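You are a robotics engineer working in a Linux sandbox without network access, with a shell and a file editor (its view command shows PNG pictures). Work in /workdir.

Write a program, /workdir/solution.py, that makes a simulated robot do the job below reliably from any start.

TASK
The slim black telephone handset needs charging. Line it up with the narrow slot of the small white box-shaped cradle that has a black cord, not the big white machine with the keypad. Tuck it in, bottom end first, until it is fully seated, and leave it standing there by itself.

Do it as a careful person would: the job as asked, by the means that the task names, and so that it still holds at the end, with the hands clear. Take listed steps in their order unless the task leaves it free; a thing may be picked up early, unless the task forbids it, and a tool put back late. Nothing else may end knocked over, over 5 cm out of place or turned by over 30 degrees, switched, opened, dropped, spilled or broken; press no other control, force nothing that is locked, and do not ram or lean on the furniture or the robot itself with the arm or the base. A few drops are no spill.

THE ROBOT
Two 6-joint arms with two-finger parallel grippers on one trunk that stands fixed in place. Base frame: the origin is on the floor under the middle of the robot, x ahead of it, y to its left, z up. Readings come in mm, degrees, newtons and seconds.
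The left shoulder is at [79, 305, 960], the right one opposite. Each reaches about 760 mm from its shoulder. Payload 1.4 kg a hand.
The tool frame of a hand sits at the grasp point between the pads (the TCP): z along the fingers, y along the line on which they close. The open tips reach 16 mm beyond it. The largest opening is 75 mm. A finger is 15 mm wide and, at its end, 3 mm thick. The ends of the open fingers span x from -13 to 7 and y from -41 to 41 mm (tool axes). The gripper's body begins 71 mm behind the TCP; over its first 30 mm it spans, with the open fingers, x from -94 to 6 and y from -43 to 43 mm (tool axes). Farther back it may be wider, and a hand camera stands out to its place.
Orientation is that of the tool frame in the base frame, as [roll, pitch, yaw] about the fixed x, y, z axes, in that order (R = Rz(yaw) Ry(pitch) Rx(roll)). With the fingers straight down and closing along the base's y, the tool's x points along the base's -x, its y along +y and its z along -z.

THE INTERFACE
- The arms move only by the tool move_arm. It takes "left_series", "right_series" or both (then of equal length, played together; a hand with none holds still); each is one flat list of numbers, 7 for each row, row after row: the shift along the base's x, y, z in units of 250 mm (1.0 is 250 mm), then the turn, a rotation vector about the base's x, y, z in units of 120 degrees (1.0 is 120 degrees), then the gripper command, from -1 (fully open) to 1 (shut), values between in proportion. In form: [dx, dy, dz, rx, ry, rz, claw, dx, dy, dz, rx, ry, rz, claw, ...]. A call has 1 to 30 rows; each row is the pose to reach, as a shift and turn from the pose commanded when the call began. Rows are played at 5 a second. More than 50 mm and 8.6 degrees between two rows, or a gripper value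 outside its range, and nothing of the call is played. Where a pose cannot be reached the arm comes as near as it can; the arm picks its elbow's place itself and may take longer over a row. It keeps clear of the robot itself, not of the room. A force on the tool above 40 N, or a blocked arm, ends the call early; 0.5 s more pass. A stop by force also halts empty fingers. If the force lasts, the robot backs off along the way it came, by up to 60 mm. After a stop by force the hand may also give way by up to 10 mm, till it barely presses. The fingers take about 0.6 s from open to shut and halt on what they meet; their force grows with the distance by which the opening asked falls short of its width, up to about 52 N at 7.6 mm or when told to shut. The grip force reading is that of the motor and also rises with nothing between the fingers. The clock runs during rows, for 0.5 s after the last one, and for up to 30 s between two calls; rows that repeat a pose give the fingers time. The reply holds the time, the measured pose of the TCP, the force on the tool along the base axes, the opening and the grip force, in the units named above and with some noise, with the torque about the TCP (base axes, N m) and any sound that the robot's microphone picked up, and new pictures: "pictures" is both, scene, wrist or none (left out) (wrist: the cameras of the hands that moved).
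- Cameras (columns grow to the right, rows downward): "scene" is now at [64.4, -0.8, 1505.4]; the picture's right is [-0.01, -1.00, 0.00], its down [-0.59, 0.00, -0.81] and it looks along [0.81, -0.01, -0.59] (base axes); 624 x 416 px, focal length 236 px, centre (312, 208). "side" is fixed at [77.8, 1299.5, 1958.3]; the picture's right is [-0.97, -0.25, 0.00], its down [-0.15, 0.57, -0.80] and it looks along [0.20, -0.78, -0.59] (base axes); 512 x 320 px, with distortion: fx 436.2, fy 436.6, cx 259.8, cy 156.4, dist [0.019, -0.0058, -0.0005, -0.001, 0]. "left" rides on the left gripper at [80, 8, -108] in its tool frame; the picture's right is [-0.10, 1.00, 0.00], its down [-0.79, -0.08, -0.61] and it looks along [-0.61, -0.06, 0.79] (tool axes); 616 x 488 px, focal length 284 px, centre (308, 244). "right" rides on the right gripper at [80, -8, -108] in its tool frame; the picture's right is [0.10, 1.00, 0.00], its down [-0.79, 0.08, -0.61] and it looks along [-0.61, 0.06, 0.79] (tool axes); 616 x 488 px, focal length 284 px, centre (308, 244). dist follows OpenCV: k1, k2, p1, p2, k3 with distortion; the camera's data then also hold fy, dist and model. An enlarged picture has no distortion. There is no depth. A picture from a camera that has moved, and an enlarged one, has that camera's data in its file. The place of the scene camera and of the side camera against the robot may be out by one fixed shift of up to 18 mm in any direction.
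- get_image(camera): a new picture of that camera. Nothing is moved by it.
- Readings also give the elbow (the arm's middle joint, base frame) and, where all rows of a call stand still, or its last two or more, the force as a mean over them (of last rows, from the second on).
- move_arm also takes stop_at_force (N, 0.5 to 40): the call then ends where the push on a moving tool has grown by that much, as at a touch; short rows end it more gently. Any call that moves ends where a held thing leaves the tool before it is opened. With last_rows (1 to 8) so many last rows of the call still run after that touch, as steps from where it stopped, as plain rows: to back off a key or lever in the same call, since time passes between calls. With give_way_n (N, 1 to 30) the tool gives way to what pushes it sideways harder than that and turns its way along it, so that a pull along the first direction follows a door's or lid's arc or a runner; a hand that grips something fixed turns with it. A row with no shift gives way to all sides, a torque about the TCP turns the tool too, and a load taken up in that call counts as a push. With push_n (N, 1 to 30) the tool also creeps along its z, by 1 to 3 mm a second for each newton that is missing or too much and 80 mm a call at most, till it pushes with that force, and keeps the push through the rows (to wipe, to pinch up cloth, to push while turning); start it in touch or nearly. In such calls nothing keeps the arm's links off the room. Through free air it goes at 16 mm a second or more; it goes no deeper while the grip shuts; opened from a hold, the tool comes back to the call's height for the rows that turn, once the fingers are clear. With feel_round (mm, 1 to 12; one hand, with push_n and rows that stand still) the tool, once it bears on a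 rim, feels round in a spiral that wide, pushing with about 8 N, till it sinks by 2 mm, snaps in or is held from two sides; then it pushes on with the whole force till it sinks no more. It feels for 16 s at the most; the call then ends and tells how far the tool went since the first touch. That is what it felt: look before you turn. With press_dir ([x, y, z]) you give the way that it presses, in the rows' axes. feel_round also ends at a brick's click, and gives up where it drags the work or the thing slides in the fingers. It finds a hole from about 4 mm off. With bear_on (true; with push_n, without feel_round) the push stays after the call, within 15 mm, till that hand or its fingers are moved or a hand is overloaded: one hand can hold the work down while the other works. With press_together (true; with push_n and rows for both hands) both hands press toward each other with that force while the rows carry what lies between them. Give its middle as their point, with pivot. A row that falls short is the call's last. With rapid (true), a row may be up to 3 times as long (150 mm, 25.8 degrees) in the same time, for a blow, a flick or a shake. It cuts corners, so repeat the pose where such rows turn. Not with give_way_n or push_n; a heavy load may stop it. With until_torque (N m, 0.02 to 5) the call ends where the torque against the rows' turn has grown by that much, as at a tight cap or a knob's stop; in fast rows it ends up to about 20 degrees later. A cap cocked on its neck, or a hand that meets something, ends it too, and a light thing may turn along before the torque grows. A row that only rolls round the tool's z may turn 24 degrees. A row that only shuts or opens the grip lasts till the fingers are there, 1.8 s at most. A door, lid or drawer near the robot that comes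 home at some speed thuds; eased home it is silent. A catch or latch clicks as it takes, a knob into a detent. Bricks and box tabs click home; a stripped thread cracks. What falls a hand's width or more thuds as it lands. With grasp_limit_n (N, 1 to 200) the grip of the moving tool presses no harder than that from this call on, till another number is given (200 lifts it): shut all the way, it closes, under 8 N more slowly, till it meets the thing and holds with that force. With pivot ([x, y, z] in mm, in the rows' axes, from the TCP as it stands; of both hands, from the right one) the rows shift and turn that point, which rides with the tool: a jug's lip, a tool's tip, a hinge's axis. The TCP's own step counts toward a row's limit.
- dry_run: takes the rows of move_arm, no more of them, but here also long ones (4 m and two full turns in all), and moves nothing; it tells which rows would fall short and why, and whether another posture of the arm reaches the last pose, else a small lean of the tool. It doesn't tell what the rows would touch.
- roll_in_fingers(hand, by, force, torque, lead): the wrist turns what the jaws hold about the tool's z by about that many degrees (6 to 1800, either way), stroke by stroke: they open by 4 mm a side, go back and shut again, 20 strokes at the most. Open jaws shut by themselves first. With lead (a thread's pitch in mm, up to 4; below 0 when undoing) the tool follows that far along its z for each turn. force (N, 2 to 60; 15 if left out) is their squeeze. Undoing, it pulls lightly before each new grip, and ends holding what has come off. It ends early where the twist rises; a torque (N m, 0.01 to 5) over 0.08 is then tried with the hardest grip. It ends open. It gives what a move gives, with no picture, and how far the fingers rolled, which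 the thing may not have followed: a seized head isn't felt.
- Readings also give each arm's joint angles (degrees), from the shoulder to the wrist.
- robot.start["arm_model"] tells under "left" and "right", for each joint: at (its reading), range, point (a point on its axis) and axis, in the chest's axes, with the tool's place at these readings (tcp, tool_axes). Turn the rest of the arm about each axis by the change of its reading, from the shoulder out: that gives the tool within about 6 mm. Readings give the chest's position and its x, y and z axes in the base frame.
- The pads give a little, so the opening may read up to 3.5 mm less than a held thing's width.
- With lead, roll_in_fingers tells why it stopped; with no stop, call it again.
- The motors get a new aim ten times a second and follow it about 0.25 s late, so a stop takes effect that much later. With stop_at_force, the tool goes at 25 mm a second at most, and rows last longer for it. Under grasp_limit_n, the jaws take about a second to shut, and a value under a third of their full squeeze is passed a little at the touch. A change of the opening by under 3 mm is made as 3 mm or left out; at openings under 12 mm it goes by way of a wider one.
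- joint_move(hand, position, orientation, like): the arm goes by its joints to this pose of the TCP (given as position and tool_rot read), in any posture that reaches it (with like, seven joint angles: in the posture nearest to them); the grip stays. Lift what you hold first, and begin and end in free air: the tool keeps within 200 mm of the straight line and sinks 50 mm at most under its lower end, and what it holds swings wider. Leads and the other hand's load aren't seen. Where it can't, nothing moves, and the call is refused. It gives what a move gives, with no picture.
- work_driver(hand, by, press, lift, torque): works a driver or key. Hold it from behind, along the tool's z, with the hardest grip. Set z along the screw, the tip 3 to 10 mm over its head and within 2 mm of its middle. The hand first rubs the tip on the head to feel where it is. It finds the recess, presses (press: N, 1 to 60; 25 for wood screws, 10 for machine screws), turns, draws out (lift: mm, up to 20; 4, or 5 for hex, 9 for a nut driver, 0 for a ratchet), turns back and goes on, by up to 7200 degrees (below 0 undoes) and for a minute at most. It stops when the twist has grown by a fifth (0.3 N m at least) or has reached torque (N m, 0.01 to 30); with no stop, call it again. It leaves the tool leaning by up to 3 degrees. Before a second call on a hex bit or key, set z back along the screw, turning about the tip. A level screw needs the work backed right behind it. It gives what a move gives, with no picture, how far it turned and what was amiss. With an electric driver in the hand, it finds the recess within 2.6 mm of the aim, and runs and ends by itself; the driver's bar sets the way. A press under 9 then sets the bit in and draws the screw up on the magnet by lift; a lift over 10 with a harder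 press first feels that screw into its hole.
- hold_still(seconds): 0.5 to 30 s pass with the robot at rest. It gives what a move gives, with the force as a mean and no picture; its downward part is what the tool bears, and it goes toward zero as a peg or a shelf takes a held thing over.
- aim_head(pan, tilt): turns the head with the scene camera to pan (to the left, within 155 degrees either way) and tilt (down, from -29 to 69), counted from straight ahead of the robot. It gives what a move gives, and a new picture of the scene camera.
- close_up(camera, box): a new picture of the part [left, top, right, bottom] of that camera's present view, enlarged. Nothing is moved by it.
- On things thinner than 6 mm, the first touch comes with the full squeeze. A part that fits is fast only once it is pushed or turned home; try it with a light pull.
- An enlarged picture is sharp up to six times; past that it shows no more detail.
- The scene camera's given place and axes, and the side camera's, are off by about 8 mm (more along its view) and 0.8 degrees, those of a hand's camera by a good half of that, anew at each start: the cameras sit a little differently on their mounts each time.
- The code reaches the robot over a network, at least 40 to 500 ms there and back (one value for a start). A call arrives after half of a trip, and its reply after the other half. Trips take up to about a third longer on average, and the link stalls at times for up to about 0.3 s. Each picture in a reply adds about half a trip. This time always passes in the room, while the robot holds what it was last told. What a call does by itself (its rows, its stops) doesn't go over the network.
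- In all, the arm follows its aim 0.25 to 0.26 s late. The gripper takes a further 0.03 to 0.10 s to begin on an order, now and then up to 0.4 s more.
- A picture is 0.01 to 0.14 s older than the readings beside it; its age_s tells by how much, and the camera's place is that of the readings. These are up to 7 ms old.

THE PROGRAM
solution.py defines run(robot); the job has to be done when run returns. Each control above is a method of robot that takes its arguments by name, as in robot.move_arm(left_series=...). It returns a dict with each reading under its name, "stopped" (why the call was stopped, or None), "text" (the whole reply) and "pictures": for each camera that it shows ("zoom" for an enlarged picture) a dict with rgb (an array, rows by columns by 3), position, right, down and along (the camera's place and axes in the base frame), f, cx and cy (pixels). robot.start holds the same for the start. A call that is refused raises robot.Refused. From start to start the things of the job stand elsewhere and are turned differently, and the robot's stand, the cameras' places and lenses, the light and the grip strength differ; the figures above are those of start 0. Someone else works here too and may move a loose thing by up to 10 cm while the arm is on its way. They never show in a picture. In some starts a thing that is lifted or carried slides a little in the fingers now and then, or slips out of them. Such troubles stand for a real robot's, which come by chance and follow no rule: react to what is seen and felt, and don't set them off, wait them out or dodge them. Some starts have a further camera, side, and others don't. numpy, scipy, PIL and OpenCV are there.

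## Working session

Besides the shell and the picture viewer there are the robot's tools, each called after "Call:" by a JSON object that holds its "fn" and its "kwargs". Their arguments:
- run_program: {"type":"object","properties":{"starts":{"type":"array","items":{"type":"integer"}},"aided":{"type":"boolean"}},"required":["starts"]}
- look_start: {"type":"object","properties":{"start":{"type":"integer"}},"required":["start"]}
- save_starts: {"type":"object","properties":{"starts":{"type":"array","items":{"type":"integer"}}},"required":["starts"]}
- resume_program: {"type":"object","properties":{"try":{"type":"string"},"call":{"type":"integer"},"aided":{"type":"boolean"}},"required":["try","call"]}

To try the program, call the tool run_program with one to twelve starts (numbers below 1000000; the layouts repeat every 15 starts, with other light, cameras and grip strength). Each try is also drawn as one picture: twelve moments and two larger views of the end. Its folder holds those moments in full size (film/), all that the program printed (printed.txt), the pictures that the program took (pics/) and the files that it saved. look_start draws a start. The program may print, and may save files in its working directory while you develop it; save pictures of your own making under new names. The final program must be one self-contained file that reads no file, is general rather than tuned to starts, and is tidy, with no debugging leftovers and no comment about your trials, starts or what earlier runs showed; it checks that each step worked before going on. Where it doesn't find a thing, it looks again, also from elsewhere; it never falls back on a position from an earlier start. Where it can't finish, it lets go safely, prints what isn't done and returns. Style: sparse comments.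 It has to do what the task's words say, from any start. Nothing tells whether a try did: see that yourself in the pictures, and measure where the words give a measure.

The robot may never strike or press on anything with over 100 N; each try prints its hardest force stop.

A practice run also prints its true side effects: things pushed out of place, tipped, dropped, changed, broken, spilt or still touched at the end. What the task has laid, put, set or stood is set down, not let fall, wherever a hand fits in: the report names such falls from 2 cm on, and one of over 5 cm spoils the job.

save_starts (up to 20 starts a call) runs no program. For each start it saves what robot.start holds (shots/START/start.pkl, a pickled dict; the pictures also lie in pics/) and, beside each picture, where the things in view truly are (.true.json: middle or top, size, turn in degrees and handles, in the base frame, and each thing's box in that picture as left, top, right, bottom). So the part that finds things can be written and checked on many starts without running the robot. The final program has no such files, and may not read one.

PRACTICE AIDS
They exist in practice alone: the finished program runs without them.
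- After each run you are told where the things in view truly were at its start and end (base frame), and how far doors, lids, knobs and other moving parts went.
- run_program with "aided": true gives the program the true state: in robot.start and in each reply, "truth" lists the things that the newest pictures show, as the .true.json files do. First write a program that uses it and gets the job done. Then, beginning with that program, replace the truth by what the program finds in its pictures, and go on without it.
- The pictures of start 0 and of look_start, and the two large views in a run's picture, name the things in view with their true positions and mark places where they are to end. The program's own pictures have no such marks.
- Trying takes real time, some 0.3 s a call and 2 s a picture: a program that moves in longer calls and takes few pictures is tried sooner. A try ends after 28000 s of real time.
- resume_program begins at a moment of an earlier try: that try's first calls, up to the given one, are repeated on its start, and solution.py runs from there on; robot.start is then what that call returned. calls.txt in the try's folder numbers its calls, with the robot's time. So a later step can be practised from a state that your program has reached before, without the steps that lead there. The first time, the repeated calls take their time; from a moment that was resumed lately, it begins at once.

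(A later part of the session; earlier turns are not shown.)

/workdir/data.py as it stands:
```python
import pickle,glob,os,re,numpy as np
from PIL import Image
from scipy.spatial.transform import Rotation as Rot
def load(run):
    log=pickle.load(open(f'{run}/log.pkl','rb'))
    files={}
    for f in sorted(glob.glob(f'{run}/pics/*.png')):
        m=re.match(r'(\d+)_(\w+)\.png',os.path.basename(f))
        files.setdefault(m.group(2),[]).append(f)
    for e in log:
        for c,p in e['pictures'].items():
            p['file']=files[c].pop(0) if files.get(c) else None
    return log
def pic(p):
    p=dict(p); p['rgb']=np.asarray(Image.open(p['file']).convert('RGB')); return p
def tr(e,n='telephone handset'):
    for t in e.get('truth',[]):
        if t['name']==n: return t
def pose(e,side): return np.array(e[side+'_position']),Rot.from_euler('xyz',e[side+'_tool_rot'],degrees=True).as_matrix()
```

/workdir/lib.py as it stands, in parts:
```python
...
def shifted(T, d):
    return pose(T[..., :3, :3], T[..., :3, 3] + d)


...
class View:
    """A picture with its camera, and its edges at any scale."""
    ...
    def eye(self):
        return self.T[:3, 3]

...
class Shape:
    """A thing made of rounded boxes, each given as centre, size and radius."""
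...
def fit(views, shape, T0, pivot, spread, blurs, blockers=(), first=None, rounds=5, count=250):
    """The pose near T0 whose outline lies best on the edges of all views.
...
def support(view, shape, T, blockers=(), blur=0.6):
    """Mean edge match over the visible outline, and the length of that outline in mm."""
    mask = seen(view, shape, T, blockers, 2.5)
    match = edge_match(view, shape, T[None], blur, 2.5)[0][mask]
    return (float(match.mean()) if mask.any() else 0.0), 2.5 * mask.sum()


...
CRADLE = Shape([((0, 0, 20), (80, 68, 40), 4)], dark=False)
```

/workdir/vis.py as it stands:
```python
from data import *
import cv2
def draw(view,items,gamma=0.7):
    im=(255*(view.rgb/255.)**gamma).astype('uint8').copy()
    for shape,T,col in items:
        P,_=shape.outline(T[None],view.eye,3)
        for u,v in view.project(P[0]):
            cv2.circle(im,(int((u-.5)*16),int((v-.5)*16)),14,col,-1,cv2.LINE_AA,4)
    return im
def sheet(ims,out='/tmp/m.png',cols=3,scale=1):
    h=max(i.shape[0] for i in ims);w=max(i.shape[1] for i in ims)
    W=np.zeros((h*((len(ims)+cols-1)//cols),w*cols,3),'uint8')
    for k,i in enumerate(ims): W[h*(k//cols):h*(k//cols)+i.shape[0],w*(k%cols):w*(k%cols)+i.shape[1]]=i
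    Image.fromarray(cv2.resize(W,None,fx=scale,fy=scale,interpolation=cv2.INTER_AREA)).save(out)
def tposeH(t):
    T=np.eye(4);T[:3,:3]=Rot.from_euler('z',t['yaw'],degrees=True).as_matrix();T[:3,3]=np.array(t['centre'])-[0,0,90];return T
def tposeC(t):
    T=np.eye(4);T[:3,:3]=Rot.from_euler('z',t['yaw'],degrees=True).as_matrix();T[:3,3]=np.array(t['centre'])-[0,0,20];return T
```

View /tmp/m.png

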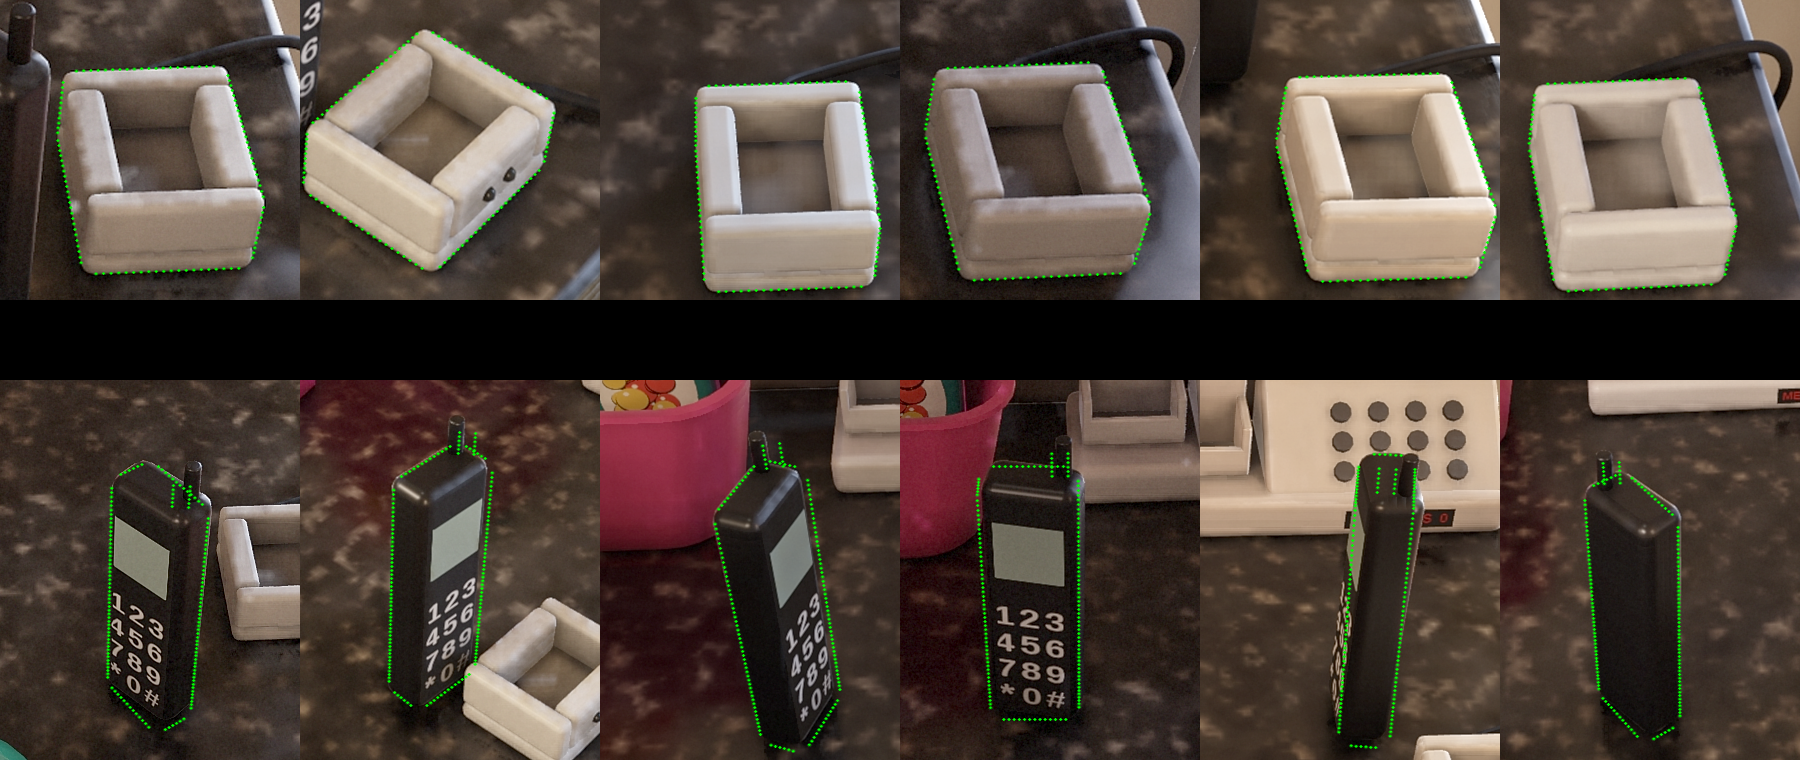

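```bash
cd /workdir; cat > t2.py <<'E'
from vis import *
ims=[]
for run,i,c in (('004_start3',5,'zoom'),('004_start0',5,'zoom'),('004_start6',5,'zoom'),('006_start8',36,'zoom'),('006_start10',35,'zoom'),('006_start11',36,'zoom')):
    L=load('runs/'+run); p=pic(L[i]['pictures'][c]); ims.append((255*(p['rgb']/255.)**.55).astype('uint8'))
sheet(ims)
E
python3 t2.py
```

```text
(no output)
```

View /tmp/m.png

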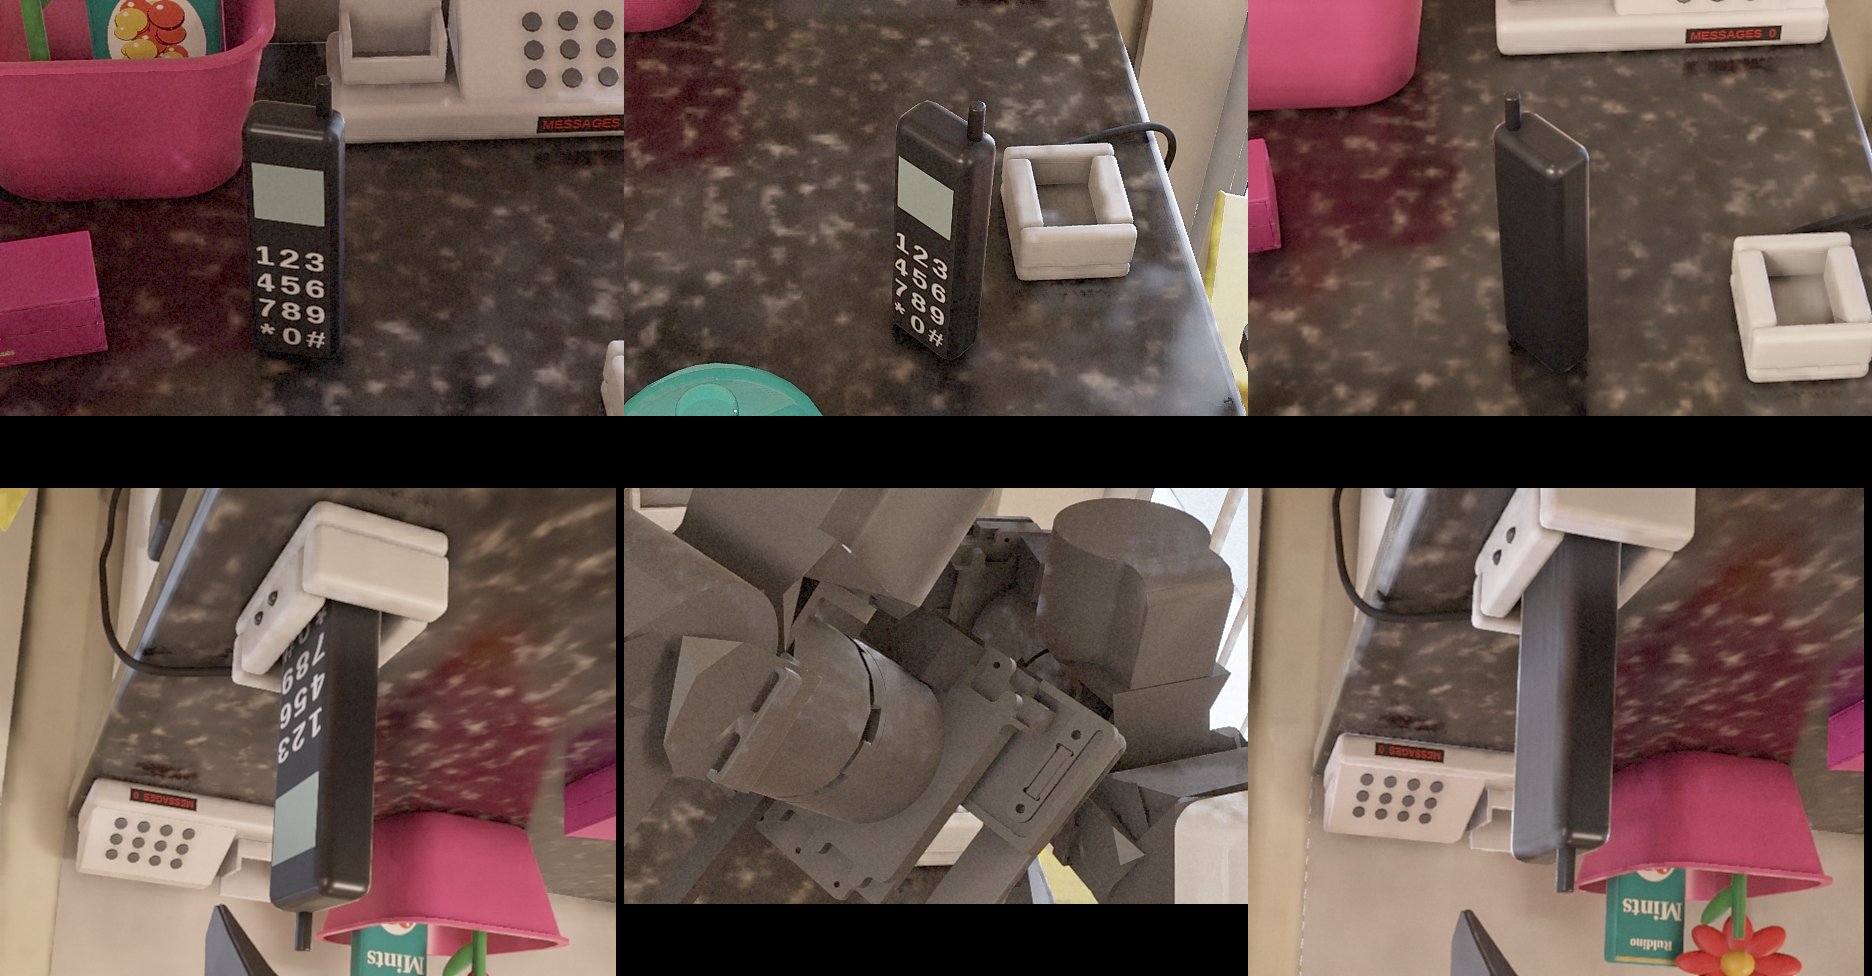

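```bash
cd /workdir; cat > t3.py <<'E'
from vis import *
import lib,time
from lib import *
from scipy.optimize import minimize
def mk(p,ant=True):
    Hb,r,ax,ay,ra,top=p
    return Shape([((0,0,Hb/2),(50,28,Hb),r)]+([((ax,ay,(Hb+top)/2),(2*ra,2*ra,top-Hb+2),ra-1e-3)] if ant else []),True)
V=[]
for run in sorted(glob.glob('runs/00[46]_start*')):
    L=load(run)
    C=tposeC(tr(L[4],'phone cradle'));H=tposeH(tr(L[5]))
    v=View(pic(L[4]['pictures']['zoom']))
    Cf=fit([v],CRADLE,C,C[:3,3],[15,15,15,.5,.5,1],(3,1.5,.8,.5),first=3000)
    H=shifted(H,Cf[:3,3]-C[:3,3])
    V.append([View(pic(L[5]['pictures']['zoom'])),H,[5,5,4,.5,.5,.5],H])
    e=[e for e in L if e['call']=='move_arm' and e['pictures']][1]
    side=list(e['pictures'])[0]; H=tposeH(tr(e))
    V.append([View(pic(e['pictures'][side])),H,[6,6,6,3,3,2],H])
p=np.array([158,5,16,4,4,180.])
for it in range(3):
    S=mk(p,it>0)
    for v in V: v[3]=fit([v[0]],S,v[1],v[1][:3,3]+[0,0,100],v[2],(2,1,.5),first=2000)
    def f(p,b=.5,V=V): 
        S=mk(p); return -np.mean([support(v[0],S,v[3],blur=b)[0] for v in V])
    if it==0:
        g=[(f(np.r_[p[:2],ax,ay,p[4:]],1),ax,ay) for ax in range(12,21,1) for ay in range(-2,9,1)]; p[2:4]=min(g)[1:]
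    p=minimize(f,p,method='Nelder-Mead',options=dict(initial_simplex=np.vstack([p,p+np.eye(6)*1.]),maxfev=150)).x
    print(p.round(2),f(p))
for Hb in (154,156,158,160,162):
  for r in (4,5,6,7):
    q=p.copy();q[0]=Hb;q[1]=r;S=mk(q)
    print(Hb,r,round(np.mean([support(v[0],S,fit([v[0]],S,v[3],v[3][:3,3]+[0,0,100],np.array(v[2])*.6,(.8,.5),count=120),blur=.5)[0] for v in V[:16]]),3),end=' | ')
  print()
S=mk(p)
sheet([draw(v[0],[(S,v[3],(0,255,0))],.55)[:400,160:460] for v in V[0:12:2]+V[1:12:2]],cols=6)
E
time python3 t3.py
```

```text
[158.23   5.11  14.7    6.06   4.23 179.89] -0.8546048457878163
[158.27   5.13  14.88   6.05   4.24 179.89] -0.8616032001986502
[158.54   5.5   15.89   5.87   3.47 178.95] -0.8599333689530607
154 4 0.808 | 154 5 0.832 | 154 6 0.851 | 154 7 0.873 | 
156 4 0.811 | 156 5 0.828 | 156 6 0.851 | 156 7 0.873 | 
158 4 0.81 | 158 5 0.835 | 158 6 0.858 | 158 7 0.882 | 
160 4 0.816 | 160 5 0.844 | 160 6 0.863 | 160 7 0.883 | 
162 4 0.823 | 162 5 0.852 | 162 6 0.871 | 162 7 0.896 | 
real	1m28.886s
user	1m17.086s
sys	0m1.758s
```

View /tmp/m.png

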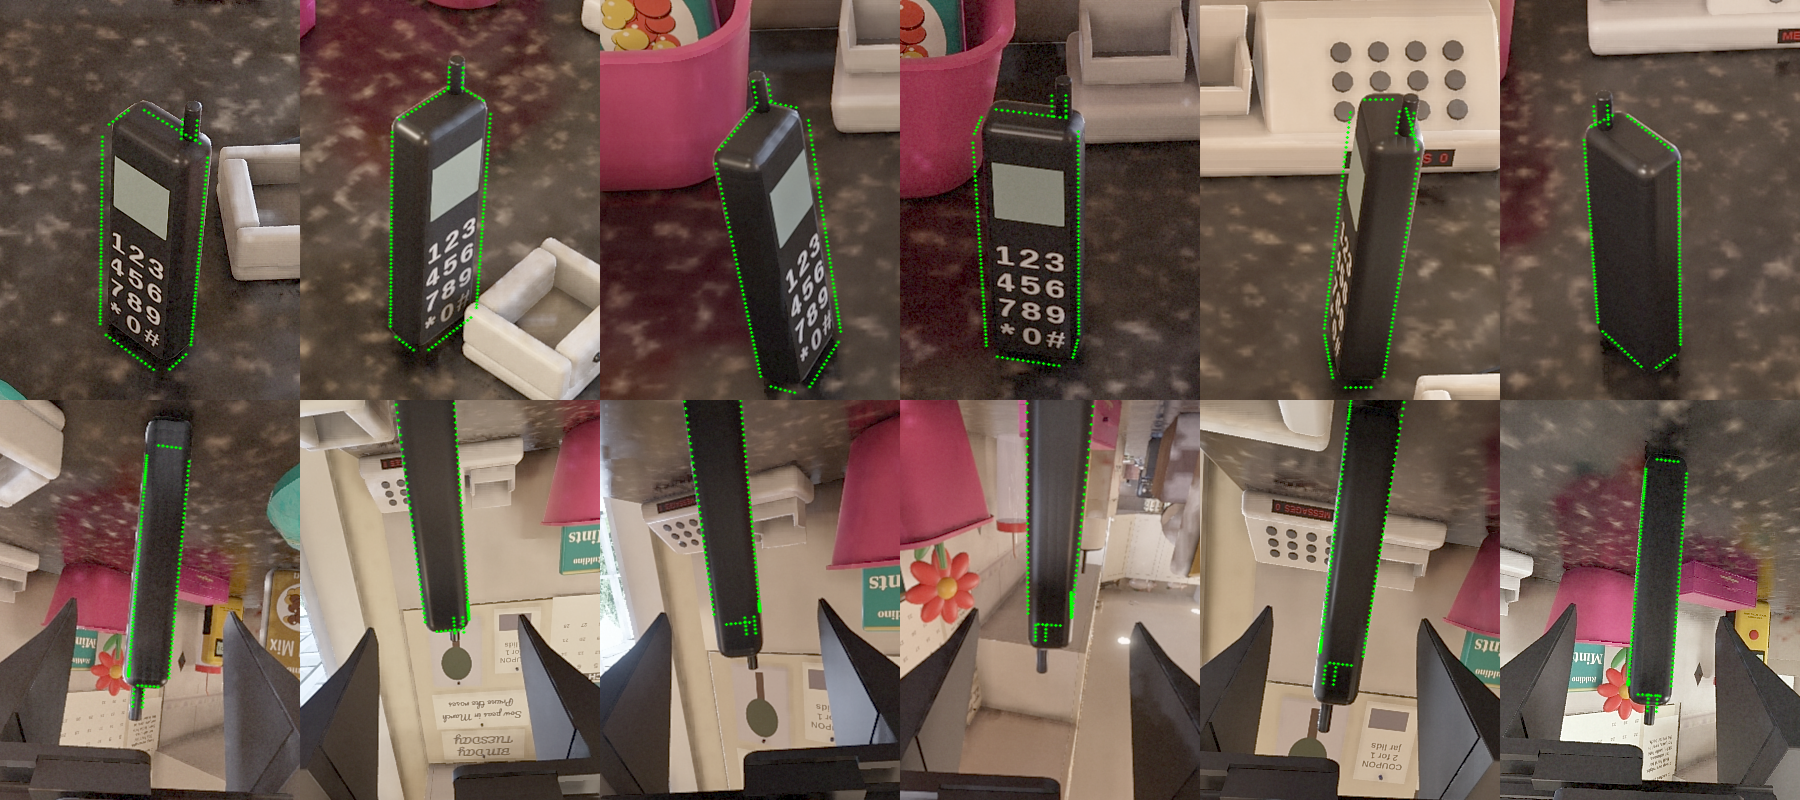

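```bash
cd /workdir && ls && wc -l src/* && cat src/a_geom.py src/b_kin.py src/c_vision.py
```

```text
data.py
devlog.py
exp1.py
exp2.py
exp3.py
exp4.py
kin.py
lib.py
mont.py
pics
runs
shots
solution.py
src
start0
summ.py
t1.py
t2.py
t3.py
vis.py
   65 src/a_geom.py
   45 src/b_kin.py
  143 src/c_vision.py
  253 total
"""Stand the black telephone handset in its small white charging cradle."""
import itertools

import cv2
import numpy as np
from scipy import ndimage
from scipy.spatial.transform import Rotation

UP = np.array([0.0, 0.0, 1.0])


def unit(v):
    v = np.asarray(v, float)
    return v / np.maximum(np.linalg.norm(v, axis=-1, keepdims=True), 1e-9)


def turn(rotvec):
    return Rotation.from_rotvec(rotvec, degrees=True).as_matrix()


def rotvec(R):
    return Rotation.from_matrix(R).as_rotvec(degrees=True)


def pose(R, p):
    """4x4 poses from rotations and positions, broadcast over leading axes."""
    R, p = np.asarray(R, float), np.asarray(p, float)
    T = np.zeros(np.broadcast_shapes(R.shape[:-2], p.shape[:-1]) + (4, 4))
    T[..., :3, :3], T[..., :3, 3], T[..., 3, 3] = R, p, 1
    return T


def shifted(T, d):
    return pose(T[..., :3, :3], T[..., :3, 3] + d)


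def apply(T, points):
    return points @ np.swapaxes(T[..., :3, :3], -1, -2) + T[..., None, :3, 3]


def between(A, B, s):
    s = np.asarray(s, float)[:, None]
    R = turn(s * rotvec(B[:3, :3] @ A[:3, :3].T)) @ A[:3, :3]
    return pose(R, A[:3, 3] + s * (B[:3, 3] - A[:3, 3]))


def pointing(azimuth, dip):
    """Tool rotation with level jaws and the fingers dipping below the horizon."""
    a, d = np.radians(azimuth), np.radians(dip)
    z = np.array([np.cos(a) * np.cos(d), np.sin(a) * np.cos(d), -np.sin(d)])
    y = np.array([-np.sin(a), np.cos(a), 0])
    return np.c_[np.cross(y, z), y, z]


def heading(v):
    return np.degrees(np.arctan2(v[1], v[0]))


def gap(points, a, b):
    """Distance of points from the segments a-b."""
    ab = b - a
    s = np.clip(((points - a) * ab).sum(-1) / np.maximum((ab * ab).sum(-1), 1e-9), 0, 1)
    return np.linalg.norm(points - a - s[..., None] * ab, axis=-1)


class Kinematics:
    def __init__(self, start, side):
        model = start["arm_model"][side]
        axes, origin = np.array(start["chest axes"]), np.array(start["chest position"])
        self.used = [i for i, a in enumerate(model["axis"]) if np.linalg.norm(a) > 0.5]
        self.zero = np.array(model["at"])[self.used]
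        self.low, self.high = np.array(model["range"])[self.used].T
        self.points = np.array(model["point"])[self.used] @ axes + origin
        self.axes = unit(np.array(model["axis"])[self.used] @ axes)
        self.tool = pose(turn(rotvec((np.array(model["tool_axes"]) @ axes).T)),
                         np.array(model["tcp"]) @ axes + origin)

    def forward(self, q):
        """Tool poses, joint points and joint axes for rows of joint angles."""
        T = np.tile(np.eye(4), (len(q), 1, 1))
        points, axes = [], []
        for i, (p, a) in enumerate(zip(self.points, self.axes)):
            points.append(T[:, :3, :3] @ p + T[:, :3, 3])
            axes.append(T[:, :3, :3] @ a)
            R = turn((q[:, i] - self.zero[i])[:, None] * a)
            T = T @ pose(R, p - R @ p)
        return T @ self.tool, np.stack(points, 1), np.stack(axes, 1)

    def solve(self, goals):
        """Joint angles, and the degrees left to the nearest limit (below 0: out of reach)."""
        shape, goals = goals.shape[:-2], goals.reshape(-1, 4, 4)
        q = np.tile([0.0, 30, 90, 0, 90, 0], (len(goals), 1))
        q[:, 0] = self.axes[0, 2] * np.degrees(np.arctan2(*(goals[:, :2, 3] - self.points[0, :2]).T[::-1]))
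        miss, busy = np.zeros(len(goals)), np.arange(len(goals))
        for _ in range(25):
            T, points, axes = self.forward(q[busy])
            twist = np.radians(rotvec(goals[busy, :3, :3] @ T[:, :3, :3].transpose(0, 2, 1)))
            error = np.c_[goals[busy, :3, 3] - T[:, :3, 3], 200 * twist]
            miss[busy] = np.linalg.norm(error, axis=1)
            J = np.concatenate([np.cross(axes, T[:, None, :3, 3] - points), 200 * axes], 2)
            step = np.degrees(np.linalg.solve(J @ J.transpose(0, 2, 1) + 150 * np.eye(6), J @ error[..., None]))[..., 0]
            step *= np.minimum(1, 25 / np.maximum(np.abs(step).max(1, keepdims=True), 1e-9))
            q[busy] = np.clip(q[busy] + step, self.low, self.high)
            busy = busy[miss[busy] > 0.5]
            if not len(busy):
                break
        room = np.minimum(q - self.low, self.high - q).min(1)
        return q.reshape(shape + (6,)), np.where(miss < 2, room, -miss).reshape(shape)


class View:
    """A picture with its camera, and its edges at any scale."""

    def __init__(self, picture):
        axes = np.array([picture[k] for k in ("right", "down", "along")], float).T
        self.T = pose(turn(rotvec(axes)), picture["position"])
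        self.f, self.centre = picture["f"], np.array([picture["cx"], picture["cy"]])
        self.rgb = np.asarray(picture["rgb"], np.float32)
        self.size = np.array(self.rgb.shape[1::-1])
        self.fields = {}

    @property
    def eye(self):
        return self.T[:3, 3]

    def project(self, points):
        d = (points - self.eye) @ self.T[:3, :3]
        return self.centre + self.f * d[..., :2] / np.maximum(d[..., 2:], 1.0)

    def scale(self, point):
        return self.f / max((point - self.eye) @ self.T[:3, 2], 50.0)

    def inside(self, uv, border=2):
        return ((uv > border) & (uv < self.size - border)).all(-1)

    def sample(self, image, uv):
        flat = np.asarray(uv, np.float32).reshape(-1, 2) - 0.5
        grid = np.pad(flat, ((0, -len(flat) % 512), (0, 0))).reshape(-1, 512, 2)
        values = cv2.remap(image, grid, None, cv2.INTER_LINEAR)
        return values.reshape((-1,) + image.shape[2:])[:len(flat)].reshape(uv.shape[:-1] + image.shape[2:])

    def tone(self, blur):
        return np.log(cv2.GaussianBlur(self.rgb, (0, 0), blur) + 10)

    def edges(self, blur):
        """Brightness gradient, normalised so that faint and strong edges count alike."""
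        blur = round(max(blur, 0.8), 1)
        if blur not in self.fields:
            tone = self.tone(0.7) @ np.float32([0.5, 0.3, 0.2])
            tone = cv2.GaussianBlur(tone, (0, 0), blur)
            g = np.dstack(np.gradient(tone)[::-1]) * blur
            level = cv2.GaussianBlur(np.linalg.norm(g, axis=2), (0, 0), 2 * blur)
            self.fields[blur] = g / (level + FAINT)[..., None]
        return self.fields[blur]


class Shape:
    """A thing made of rounded boxes, each given as centre, size and radius."""

    def __init__(self, boxes, dark):
        self.boxes = [(np.array(c, float), np.array(s) / 2 - r, r) for c, s, r in boxes]
        self.dark = dark

    def outline(self, T, eye, spacing):
        """Points and outward normals of the silhouette for each of the poses T."""
        local_eye = ((eye - T[:, :3, 3])[:, None] @ T[:, :3, :3])[:, 0]
        points, normals = [], []
        for (centre, half, radius), k, side in itertools.product(self.boxes, range(3), (1, -1)):
            count = int(round(2 * half[k] / spacing + 0.3))
            if not count:
                continue
            across = [(k + 1) % 3, (k + 2) % 3]
            corner = 0
            for _ in range(3):
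                v = (local_eye - centre)[:, across] - corner
                length = np.maximum(np.linalg.norm(v, axis=1, keepdims=True), radius + 1)
                n = unit(radius * v + side * np.sqrt(length ** 2 - radius ** 2) * v[:, ::-1] * [-1, 1])
                corner = np.sign(n) * half[across]
            p, normal = np.zeros((2, len(T), count, 3))
            p[..., across], normal[..., across] = (corner + radius * n)[:, None], n[:, None]
            p[..., k] = ((np.arange(count) + 0.5) / count * 2 - 1) * half[k]
            points.append(p + centre)
            normals.append(normal)
        return apply(T, np.concatenate(points, 1)), np.concatenate(normals, 1) @ T[:, :3, :3].transpose(0, 2, 1)

    def hides(self, T, eye, points, margin=0.0):
        """Which of the points lie behind this thing."""
        R = T[:3, :3]
        origin, rays = (eye - T[:3, 3]) @ R, (points - eye) @ R + 1e-9
        hidden = np.zeros(points.shape[:-1], bool)
        for centre, half, radius in self.boxes:
            reach = half + radius + margin
            a, b = (centre - reach - origin) / rays, (centre + reach - origin) / rays
            near, far = np.minimum(a, b).max(-1), np.maximum(a, b).min(-1)
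            hidden |= (near < far) & (near < 1) & (far > 0)
        return hidden


def edge_match(view, shape, T, blur, spacing):
    """How well an edge of the picture lies under each outline point; blur and spacing in mm."""
    points, normals = shape.outline(T, view.eye, spacing)
    n = unit(normals @ view.T[:3, :2])
    g = view.sample(view.edges(blur * view.scale(T[:, :3, 3].mean(0))), view.project(points))
    across = (g * n).sum(-1)
    along = g[..., 0] * n[..., 1] - g[..., 1] * n[..., 0]
    across = across if shape.dark else np.abs(across)
    return np.maximum(across - np.abs(along), -0.2)


def seen(view, shape, T, blockers, spacing):
    points = shape.outline(T[None], view.eye, spacing)[0][0]
    visible = view.inside(view.project(points))
    for other, place, margin in blockers:
        visible &= ~other.hides(place, view.eye, points, margin)
    return visible


def fit(views, shape, T0, pivot, spread, blurs, blockers=(), first=None, rounds=5, count=250):
    """The pose near T0 whose outline lies best on the edges of all views.

    It may shift (mm) and turn about the pivot (degrees) by about the six values of spread.
    """
    spread, rng = np.array(spread, float), np.random.default_rng(0)

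    def poses(x):
        R = turn(x[:, 3:] * spread[3:])
        return pose(R, pivot - R @ pivot + x[:, :3] * spread[:3]) @ T0

    best, cloud = np.zeros(6), rng.normal(size=(first or count, 6))
    for blur in blurs:
        spacing = float(np.clip(3 * blur, 2.5, 7))
        masks = [seen(v, shape, poses(best[None])[0], blockers, spacing) for v in views]
        for _ in range(rounds):
            cloud[0] = best
            T = poses(cloud)
            score = sum(edge_match(v, shape, T, blur, spacing) @ m for v, m in zip(views, masks)) * spacing
            elite = cloud[np.argsort(PRIOR * (cloud ** 2).sum(1) - score)[:count // 10]]
            best = elite[0]
            cloud = best + rng.normal(size=(count, len(elite))) @ (elite - best) * (1.15 / np.sqrt(len(elite)))
    return poses(elite[:8].mean(0)[None])[0]


def support(view, shape, T, blockers=(), blur=0.6):
    """Mean edge match over the visible outline, and the length of that outline in mm."""
    mask = seen(view, shape, T, blockers, 2.5)
    match = edge_match(view, shape, T[None], blur, 2.5)[0][mask]
    return (float(match.mean()) if mask.any() else 0.0), 2.5 * mask.sum()


FAINT, PRIOR = 0.02, 2.0
HANDSET = Shape([((0, 0, 80), (50, 28, 160), 6), ((16, 0, 168), (8, 8, 24), 4)], dark=True)
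CRADLE = Shape([((0, 0, 20), (80, 68, 40), 4)], dark=False)
```

```bash
cd /workdir && cat data.py vis.py devlog.py t3.py exp4.py; ls runs runs/004_start0 runs/004_start0/pics
```

```text
import pickle,glob,os,re,numpy as np
from PIL import Image
from scipy.spatial.transform import Rotation as Rot
def load(run):
    log=pickle.load(open(f'{run}/log.pkl','rb'))
    files={}
    for f in sorted(glob.glob(f'{run}/pics/*.png')):
        m=re.match(r'(\d+)_(\w+)\.png',os.path.basename(f))
        files.setdefault(m.group(2),[]).append(f)
    for e in log:
        for c,p in e['pictures'].items():
            p['file']=files[c].pop(0) if files.get(c) else None
    return log
def pic(p):
    p=dict(p); p['rgb']=np.asarray(Image.open(p['file']).convert('RGB')); return p
def tr(e,n='telephone handset'):
    for t in e.get('truth',[]):
        if t['name']==n: return t
def pose(e,side): return np.array(e[side+'_position']),Rot.from_euler('xyz',e[side+'_tool_rot'],degrees=True).as_matrix()
from data import *
import cv2
def draw(view,items,gamma=0.7):
    im=(255*(view.rgb/255.)**gamma).astype('uint8').copy()
    for shape,T,col in items:
        P,_=shape.outline(T[None],view.eye,3)
        for u,v in view.project(P[0]):
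            cv2.circle(im,(int((u-.5)*16),int((v-.5)*16)),14,col,-1,cv2.LINE_AA,4)
    return im
def sheet(ims,out='/tmp/m.png',cols=3,scale=1):
    h=max(i.shape[0] for i in ims);w=max(i.shape[1] for i in ims)
    W=np.zeros((h*((len(ims)+cols-1)//cols),w*cols,3),'uint8')
    for k,i in enumerate(ims): W[h*(k//cols):h*(k//cols)+i.shape[0],w*(k%cols):w*(k%cols)+i.shape[1]]=i
    Image.fromarray(cv2.resize(W,None,fx=scale,fy=scale,interpolation=cv2.INTER_AREA)).save(out)
def tposeH(t):
    T=np.eye(4);T[:3,:3]=Rot.from_euler('z',t['yaw'],degrees=True).as_matrix();T[:3,3]=np.array(t['centre'])-[0,0,90];return T
def tposeC(t):
    T=np.eye(4);T[:3,:3]=Rot.from_euler('z',t['yaw'],degrees=True).as_matrix();T[:3,3]=np.array(t['centre'])-[0,0,20];return T

import pickle as _pk, traceback as _tb
class _Spy:
    def __init__(s,robot):
        s._r=robot; s.log=[]; s.Refused=robot.Refused; s.start=robot.start; s._note('start',{},robot.start)
    def _note(s,name,kw,r):
        e={k:v for k,v in r.items() if k!='pictures'}
        e['call']=name; e['kw']=kw
        e['pictures']={c:{k:v for k,v in p.items() if k!='rgb'} for c,p in r.get('pictures',{}).items()}
        s.log.append(e)
    def __getattr__(s,name):
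        f=getattr(s._r,name)
        def g(**kw):
            r=f(**kw); s._note(name,kw,r); return r
        return g
_run=run
def run(robot):
    spy=_Spy(robot)
    try: _run(spy)
    finally: _pk.dump(spy.log,open('log.pkl','wb'))
from vis import *
import lib,time
from lib import *
from scipy.optimize import minimize
def mk(p,ant=True):
    Hb,r,ax,ay,ra,top=p
    return Shape([((0,0,Hb/2),(50,28,Hb),r)]+([((ax,ay,(Hb+top)/2),(2*ra,2*ra,top-Hb+2),ra-1e-3)] if ant else []),True)
V=[]
for run in sorted(glob.glob('runs/00[46]_start*')):
    L=load(run)
    C=tposeC(tr(L[4],'phone cradle'));H=tposeH(tr(L[5]))
    v=View(pic(L[4]['pictures']['zoom']))
    Cf=fit([v],CRADLE,C,C[:3,3],[15,15,15,.5,.5,1],(3,1.5,.8,.5),first=3000)
    H=shifted(H,Cf[:3,3]-C[:3,3])
    V.append([View(pic(L[5]['pictures']['zoom'])),H,[5,5,4,.5,.5,.5],H])
    e=[e for e in L if e['call']=='move_arm' and e['pictures']][1]
    side=list(e['pictures'])[0]; H=tposeH(tr(e))
    V.append([View(pic(e['pictures'][side])),H,[6,6,6,3,3,2],H])
p=np.array([158,5,16,4,4,180.])
for it in range(3):
    S=mk(p,it>0)
    for v in V: v[3]=fit([v[0]],S,v[1],v[1][:3,3]+[0,0,100],v[2],(2,1,.5),first=2000)
    def f(p,b=.5,V=V): 
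        S=mk(p); return -np.mean([support(v[0],S,v[3],blur=b)[0] for v in V])
    if it==0:
        g=[(f(np.r_[p[:2],ax,ay,p[4:]],1),ax,ay) for ax in range(12,21,1) for ay in range(-2,9,1)]; p[2:4]=min(g)[1:]
    p=minimize(f,p,method='Nelder-Mead',options=dict(initial_simplex=np.vstack([p,p+np.eye(6)*1.]),maxfev=150)).x
    print(p.round(2),f(p))
for Hb in (154,156,158,160,162):
  for r in (4,5,6,7):
    q=p.copy();q[0]=Hb;q[1]=r;S=mk(q)
    print(Hb,r,round(np.mean([support(v[0],S,fit([v[0]],S,v[3],v[3][:3,3]+[0,0,100],np.array(v[2])*.6,(.8,.5),count=120),blur=.5)[0] for v in V[:16]]),3),end=' | ')
  print()
S=mk(p)
sheet([draw(v[0],[(S,v[3],(0,255,0))],.55)[:400,160:460] for v in V[0:12:2]+V[1:12:2]],cols=6)
import pickle,time
def proj(c,p):
    d=np.array(p,float)-c['position']; z=d@c['along']
    return np.array([c['cx']+c['f']*(d@c['right'])/z, c['cy']+c['f']*(d@c['down'])/z])
def truth(r,n='telephone handset'):
    for t in r.get('truth',[]):
        if t['name']==n: return t
def ts(r):
    H=truth(r);C=truth(r,'phone cradle')
    return (f"H {H['centre']} {H['yaw']} {H['tilt']}" if H else '')+(f" C {C['centre']} {C['yaw']}" if C else '')
S={}
class A:
    def __init__(s,robot,side): s.r=robot;s.side=side;s.grip=-1;s.kin=Kinematics(robot.start,side)
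    def pose(s):
        st=S['st']
        return pose(Rotation.from_euler('xyz',st[s.side+'_tool_rot'],degrees=True).as_matrix(),st[s.side+'_position'])
    def go(s,T,step=30,grip=None,hold=0,**kw):
        T0=s.pose()
        if grip is not None: s.grip=grip
        d=T[:3,3]-T0[:3,3]; w=rotvec(T[:3,:3]@T0[:3,:3].T)
        n=int(min(30-hold,max(1,np.ceil(max(np.linalg.norm(d)/step,np.linalg.norm(w)/(step/6))))))
        rows=[]
        for k in list(range(1,n+1))+[n]*hold:
            t=k/n; rows+=list(t*d/250)+list(t*w/120)+[s.grip]
        S['st']=r=s.r.move_arm(**{s.side+'_series':[float(x) for x in rows]},**kw)
        note(r)
        if r['stopped']: print('STOP',r['clock'],r['stopped'])
        return r
def note(r):
    for k,n in (('H','telephone handset'),('C','phone cradle')):
        if truth(r,n): S[k]=truth(r,n)
def stations(obs,C,phis):
    out=[]
    for phi in phis:
        c=[]
        for d,e,dl,dd in itertools.product((330,380,430,480),(25,32,40),(-25,0,25),(10,18)):
            cam=np.array(C['centre'])+[0,0,45]+d*pointing(phi,-e)[:,2]
            R=pointing(phi+180+dl,e+dd)
            c.append(pose(R,cam-R@[80,0,-108]))
        c=np.array(c); q,m=obs.kin.solve(c)
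        ok=(m>12)&(c[:,2,3]>1125)
        if ok.any(): out.append(c[np.argmax(ok)])
    return out
def run(robot):
    S['st']=robot.start
    arms={s:A(robot,s) for s in ('left','right')}
    r=robot.aim_head(pan=-3,tilt=44); cam=r['pictures']['scene']; note(r)
    def zoom(p,mm=110,c=None,name='scene'):
        c=c or cam
        u,v=proj(c,p); w=mm*c['f']/((p-c['position'])@c['along']); H,W=c['rgb'].shape[:2]; k=W/H
        r=robot.close_up(camera=name,box=[int(max(0,u-k*w)),int(max(0,v-w)),int(min(W,u+k*w)),int(min(H,v+w))]); note(r)
        return r
    zoom(np.array([560,-60,980.]),200); zoom(np.array([560,160,980.]),200)
    zoom(np.array(S['C']['centre']),85); zoom(np.array(S['H']['centre']),110)
    def plan(H,C,sides):
        best=None
        for side in sides:
            for az in (H['yaw'],H['yaw']+180):
                for dip in range(0,41,5):
                    m=arms[side].kin.solve(np.array([pose(pointing(a,dip),p) for p,a in ((np.r_[H['centre'][:2],1050],az),(np.r_[H['centre'][:2],1115],az),(np.r_[C['centre'][:2],1115],C['yaw']))]))[1].min()
                    if m>8 and (best is None or dip+min(m,35)>best[0]): best=(dip+min(m,35),side,(az+180)%360-180,dip,m)
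        return best
    H,C=S['H'],S['C']
    b=plan(H,C,arms); print(b)
    _,side,az,dip,_=b
    a=arms[side]; o=arms['left' if side=='right' else 'right']
    sg=1 if side=='right' else -1
    st=stations(o,C,[C['yaw']+sg*x for x in (105,120,135,150)])
    if len(st)<2: st=stations(o,C,[sg*x for x in (105,120,135,150)])
    print('stations',[np.round(s[:3,3]).tolist() for s in st])
    for m in (a,o):
        p=m.pose()[:3,3]
        m.go(pose(m.pose()[:3,:3],[p[0],p[1],max(p[2],1000)]))
        m.go(pose(pointing(0,40),[max(p[0],330),p[1],1200]))
    for k in range(3):
        h=np.r_[H['centre'][:2],1050.]
        R=pointing(az,dip); back=pointing(az,0)[:,2]
        a.go(pose(R,h+[0,0,140]-70*back))
        a.go(pose(R,h+[0,0,90]-70*back+np.r_[np.random.uniform(-15,15,2),0]),hold=3,pictures='wrist')
        if np.linalg.norm(np.array(S['H']['centre'])-H['centre'])<5: break
        print('MOVED',H,S['H'],S['st']['clock']); H=S['H']; zoom(np.array(H['centre']),110)
        b=plan(H,C,[side])
        if b is None: return
        _,side,az,dip,_=b
    a.go(pose(R,h-60*back),step=20,hold=3,pictures='wrist')
    if np.linalg.norm(np.array(S['H']['centre'])-H['centre'])>5: print('MOVED2',H,S['H'],S['st']['clock'])
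    H=S['H']; h=np.r_[H['centre'][:2],1050.]
    a.go(pose(R,h-55*back))
    a.go(pose(R,h),step=15); a.go(pose(R,h))
    a.go(a.pose(),grip=1,hold=5,pictures='wrist')
    def inhand(tag):
        H=S['H']; T=a.pose(); S.setdefault('ih',[]).append((tag,np.round(np.array(H['centre'])-T[:3,3]).astype(int).tolist(),H['tilt']))
        if S['st'][side+'_grip_width']<10 or H['tilt']>25:
            print('LOST',tag,S['st']['clock'],S['st']['stopped'],H,S['ih']); zoom(np.array(H['centre']),130); return True
    a.go(pose(R,h+[0,0,70]),step=10,hold=2)
    if inhand('lift'): return
    C=S['C']; c=np.r_[C['centre'][:2],1112.]; R=pointing(C['yaw'],dip)
    a.go(pose(R,c+[0,0,8]),step=15,hold=2)
    if inhand('over'): return
    a.go(pose(R,c+np.r_[np.random.uniform(-10,10,2),0]),hold=4,pictures='wrist')
    if inhand('hover'): return
    tgt=np.array(C['centre'])+[0,0,50.]
    zoom(tgt,100)
    for s in st[:1]+st[-1:]:
        r=o.go(s,hold=3,pictures='wrist'); zoom(tgt,100,r['pictures'][o.side],o.side)
        if inhand('obs'): return
    oc=r['pictures'][o.side]
    for i in range(2):
        a.go(pose(R,np.r_[a.pose()[:2,3]+np.array(C['centre'][:2])-S['H']['centre'][:2],1102]),hold=2)
        if inhand('aim'): return
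    for i in range(3):
        a.go(pose(R,a.pose()[:3,3]-[0,0,16]),step=5,hold=2)
        if inhand('down'): return
    zoom(tgt,100); zoom(tgt,100,oc,o.side)
    T=a.pose()
    a.go(T,grip=-1,hold=5)
    back=pointing(C['yaw'],0)[:,2]
    a.go(shifted(T,-70*back),pictures='wrist')
    a.go(shifted(T,-120*back+[0,0,120]))
    zoom(tgt+[0,0,30],120); zoom(tgt+[0,0,30],120,oc,o.side)
    print(' '.join(f'{t}{p}{k}' for t,p,k in S['ih']).replace(', ',','))
runs:
002_start3
002_start6
003_start4
004_start0
004_start1
004_start2
004_start3
004_start5
004_start6
005_start5
006_start10
006_start11
006_start12
006_start13
006_start14
006_start7
006_start8
006_start9

runs/004_start0:
calls.txt
film
film.png
log.pkl
pics
printed.txt
solution.py

runs/004_start0/pics:
000_left.json
000_left.png
000_right.json
000_right.png
000_scene.json
000_scene.png
000_side.json
000_side.png
001_scene.json
001_scene.png
002_zoom.json
002_zoom.png
003_zoom.json
003_zoom.png
004_zoom.json
004_zoom.png
005_zoom.json
005_zoom.png
010_right.json
010_right.png
011_zoom.json
011_zoom.png
012_right.json
012_right.png
016_right.json
016_right.png
017_right.json
017_right.png
019_zoom.json
019_zoom.png
020_right.json
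020_right.png
021_zoom.json
021_zoom.png
024_right.json
024_right.png
025_zoom.json
025_zoom.png
027_zoom.json
027_zoom.png
029_zoom.json
029_zoom.png
034_zoom.json
034_zoom.png
035_right.json
035_right.png
037_right.json
037_right.png
039_zoom.json
039_zoom.png
```

```bash
cd /workdir && cat > /tmp/a.py <<'E'
import sys; sys.path.insert(0,'/workdir')
from vis import *
ims=[]
for run in ['runs/004_start0','runs/004_start2','runs/006_start10']:
    L=load(run)
    ims.append(pic(L[5]['pictures']['zoom'])['rgb'])
    e=[e for e in L if e['call']=='move_arm' and e['pictures']]
    for k in (1,2):
        side=list(e[k]['pictures'])[0]
        ims.append(pic(e[k]['pictures'][side])['rgb'])
sheet(ims,cols=3)
E
python3 /tmp/a.py
```

```text
(no output)
```

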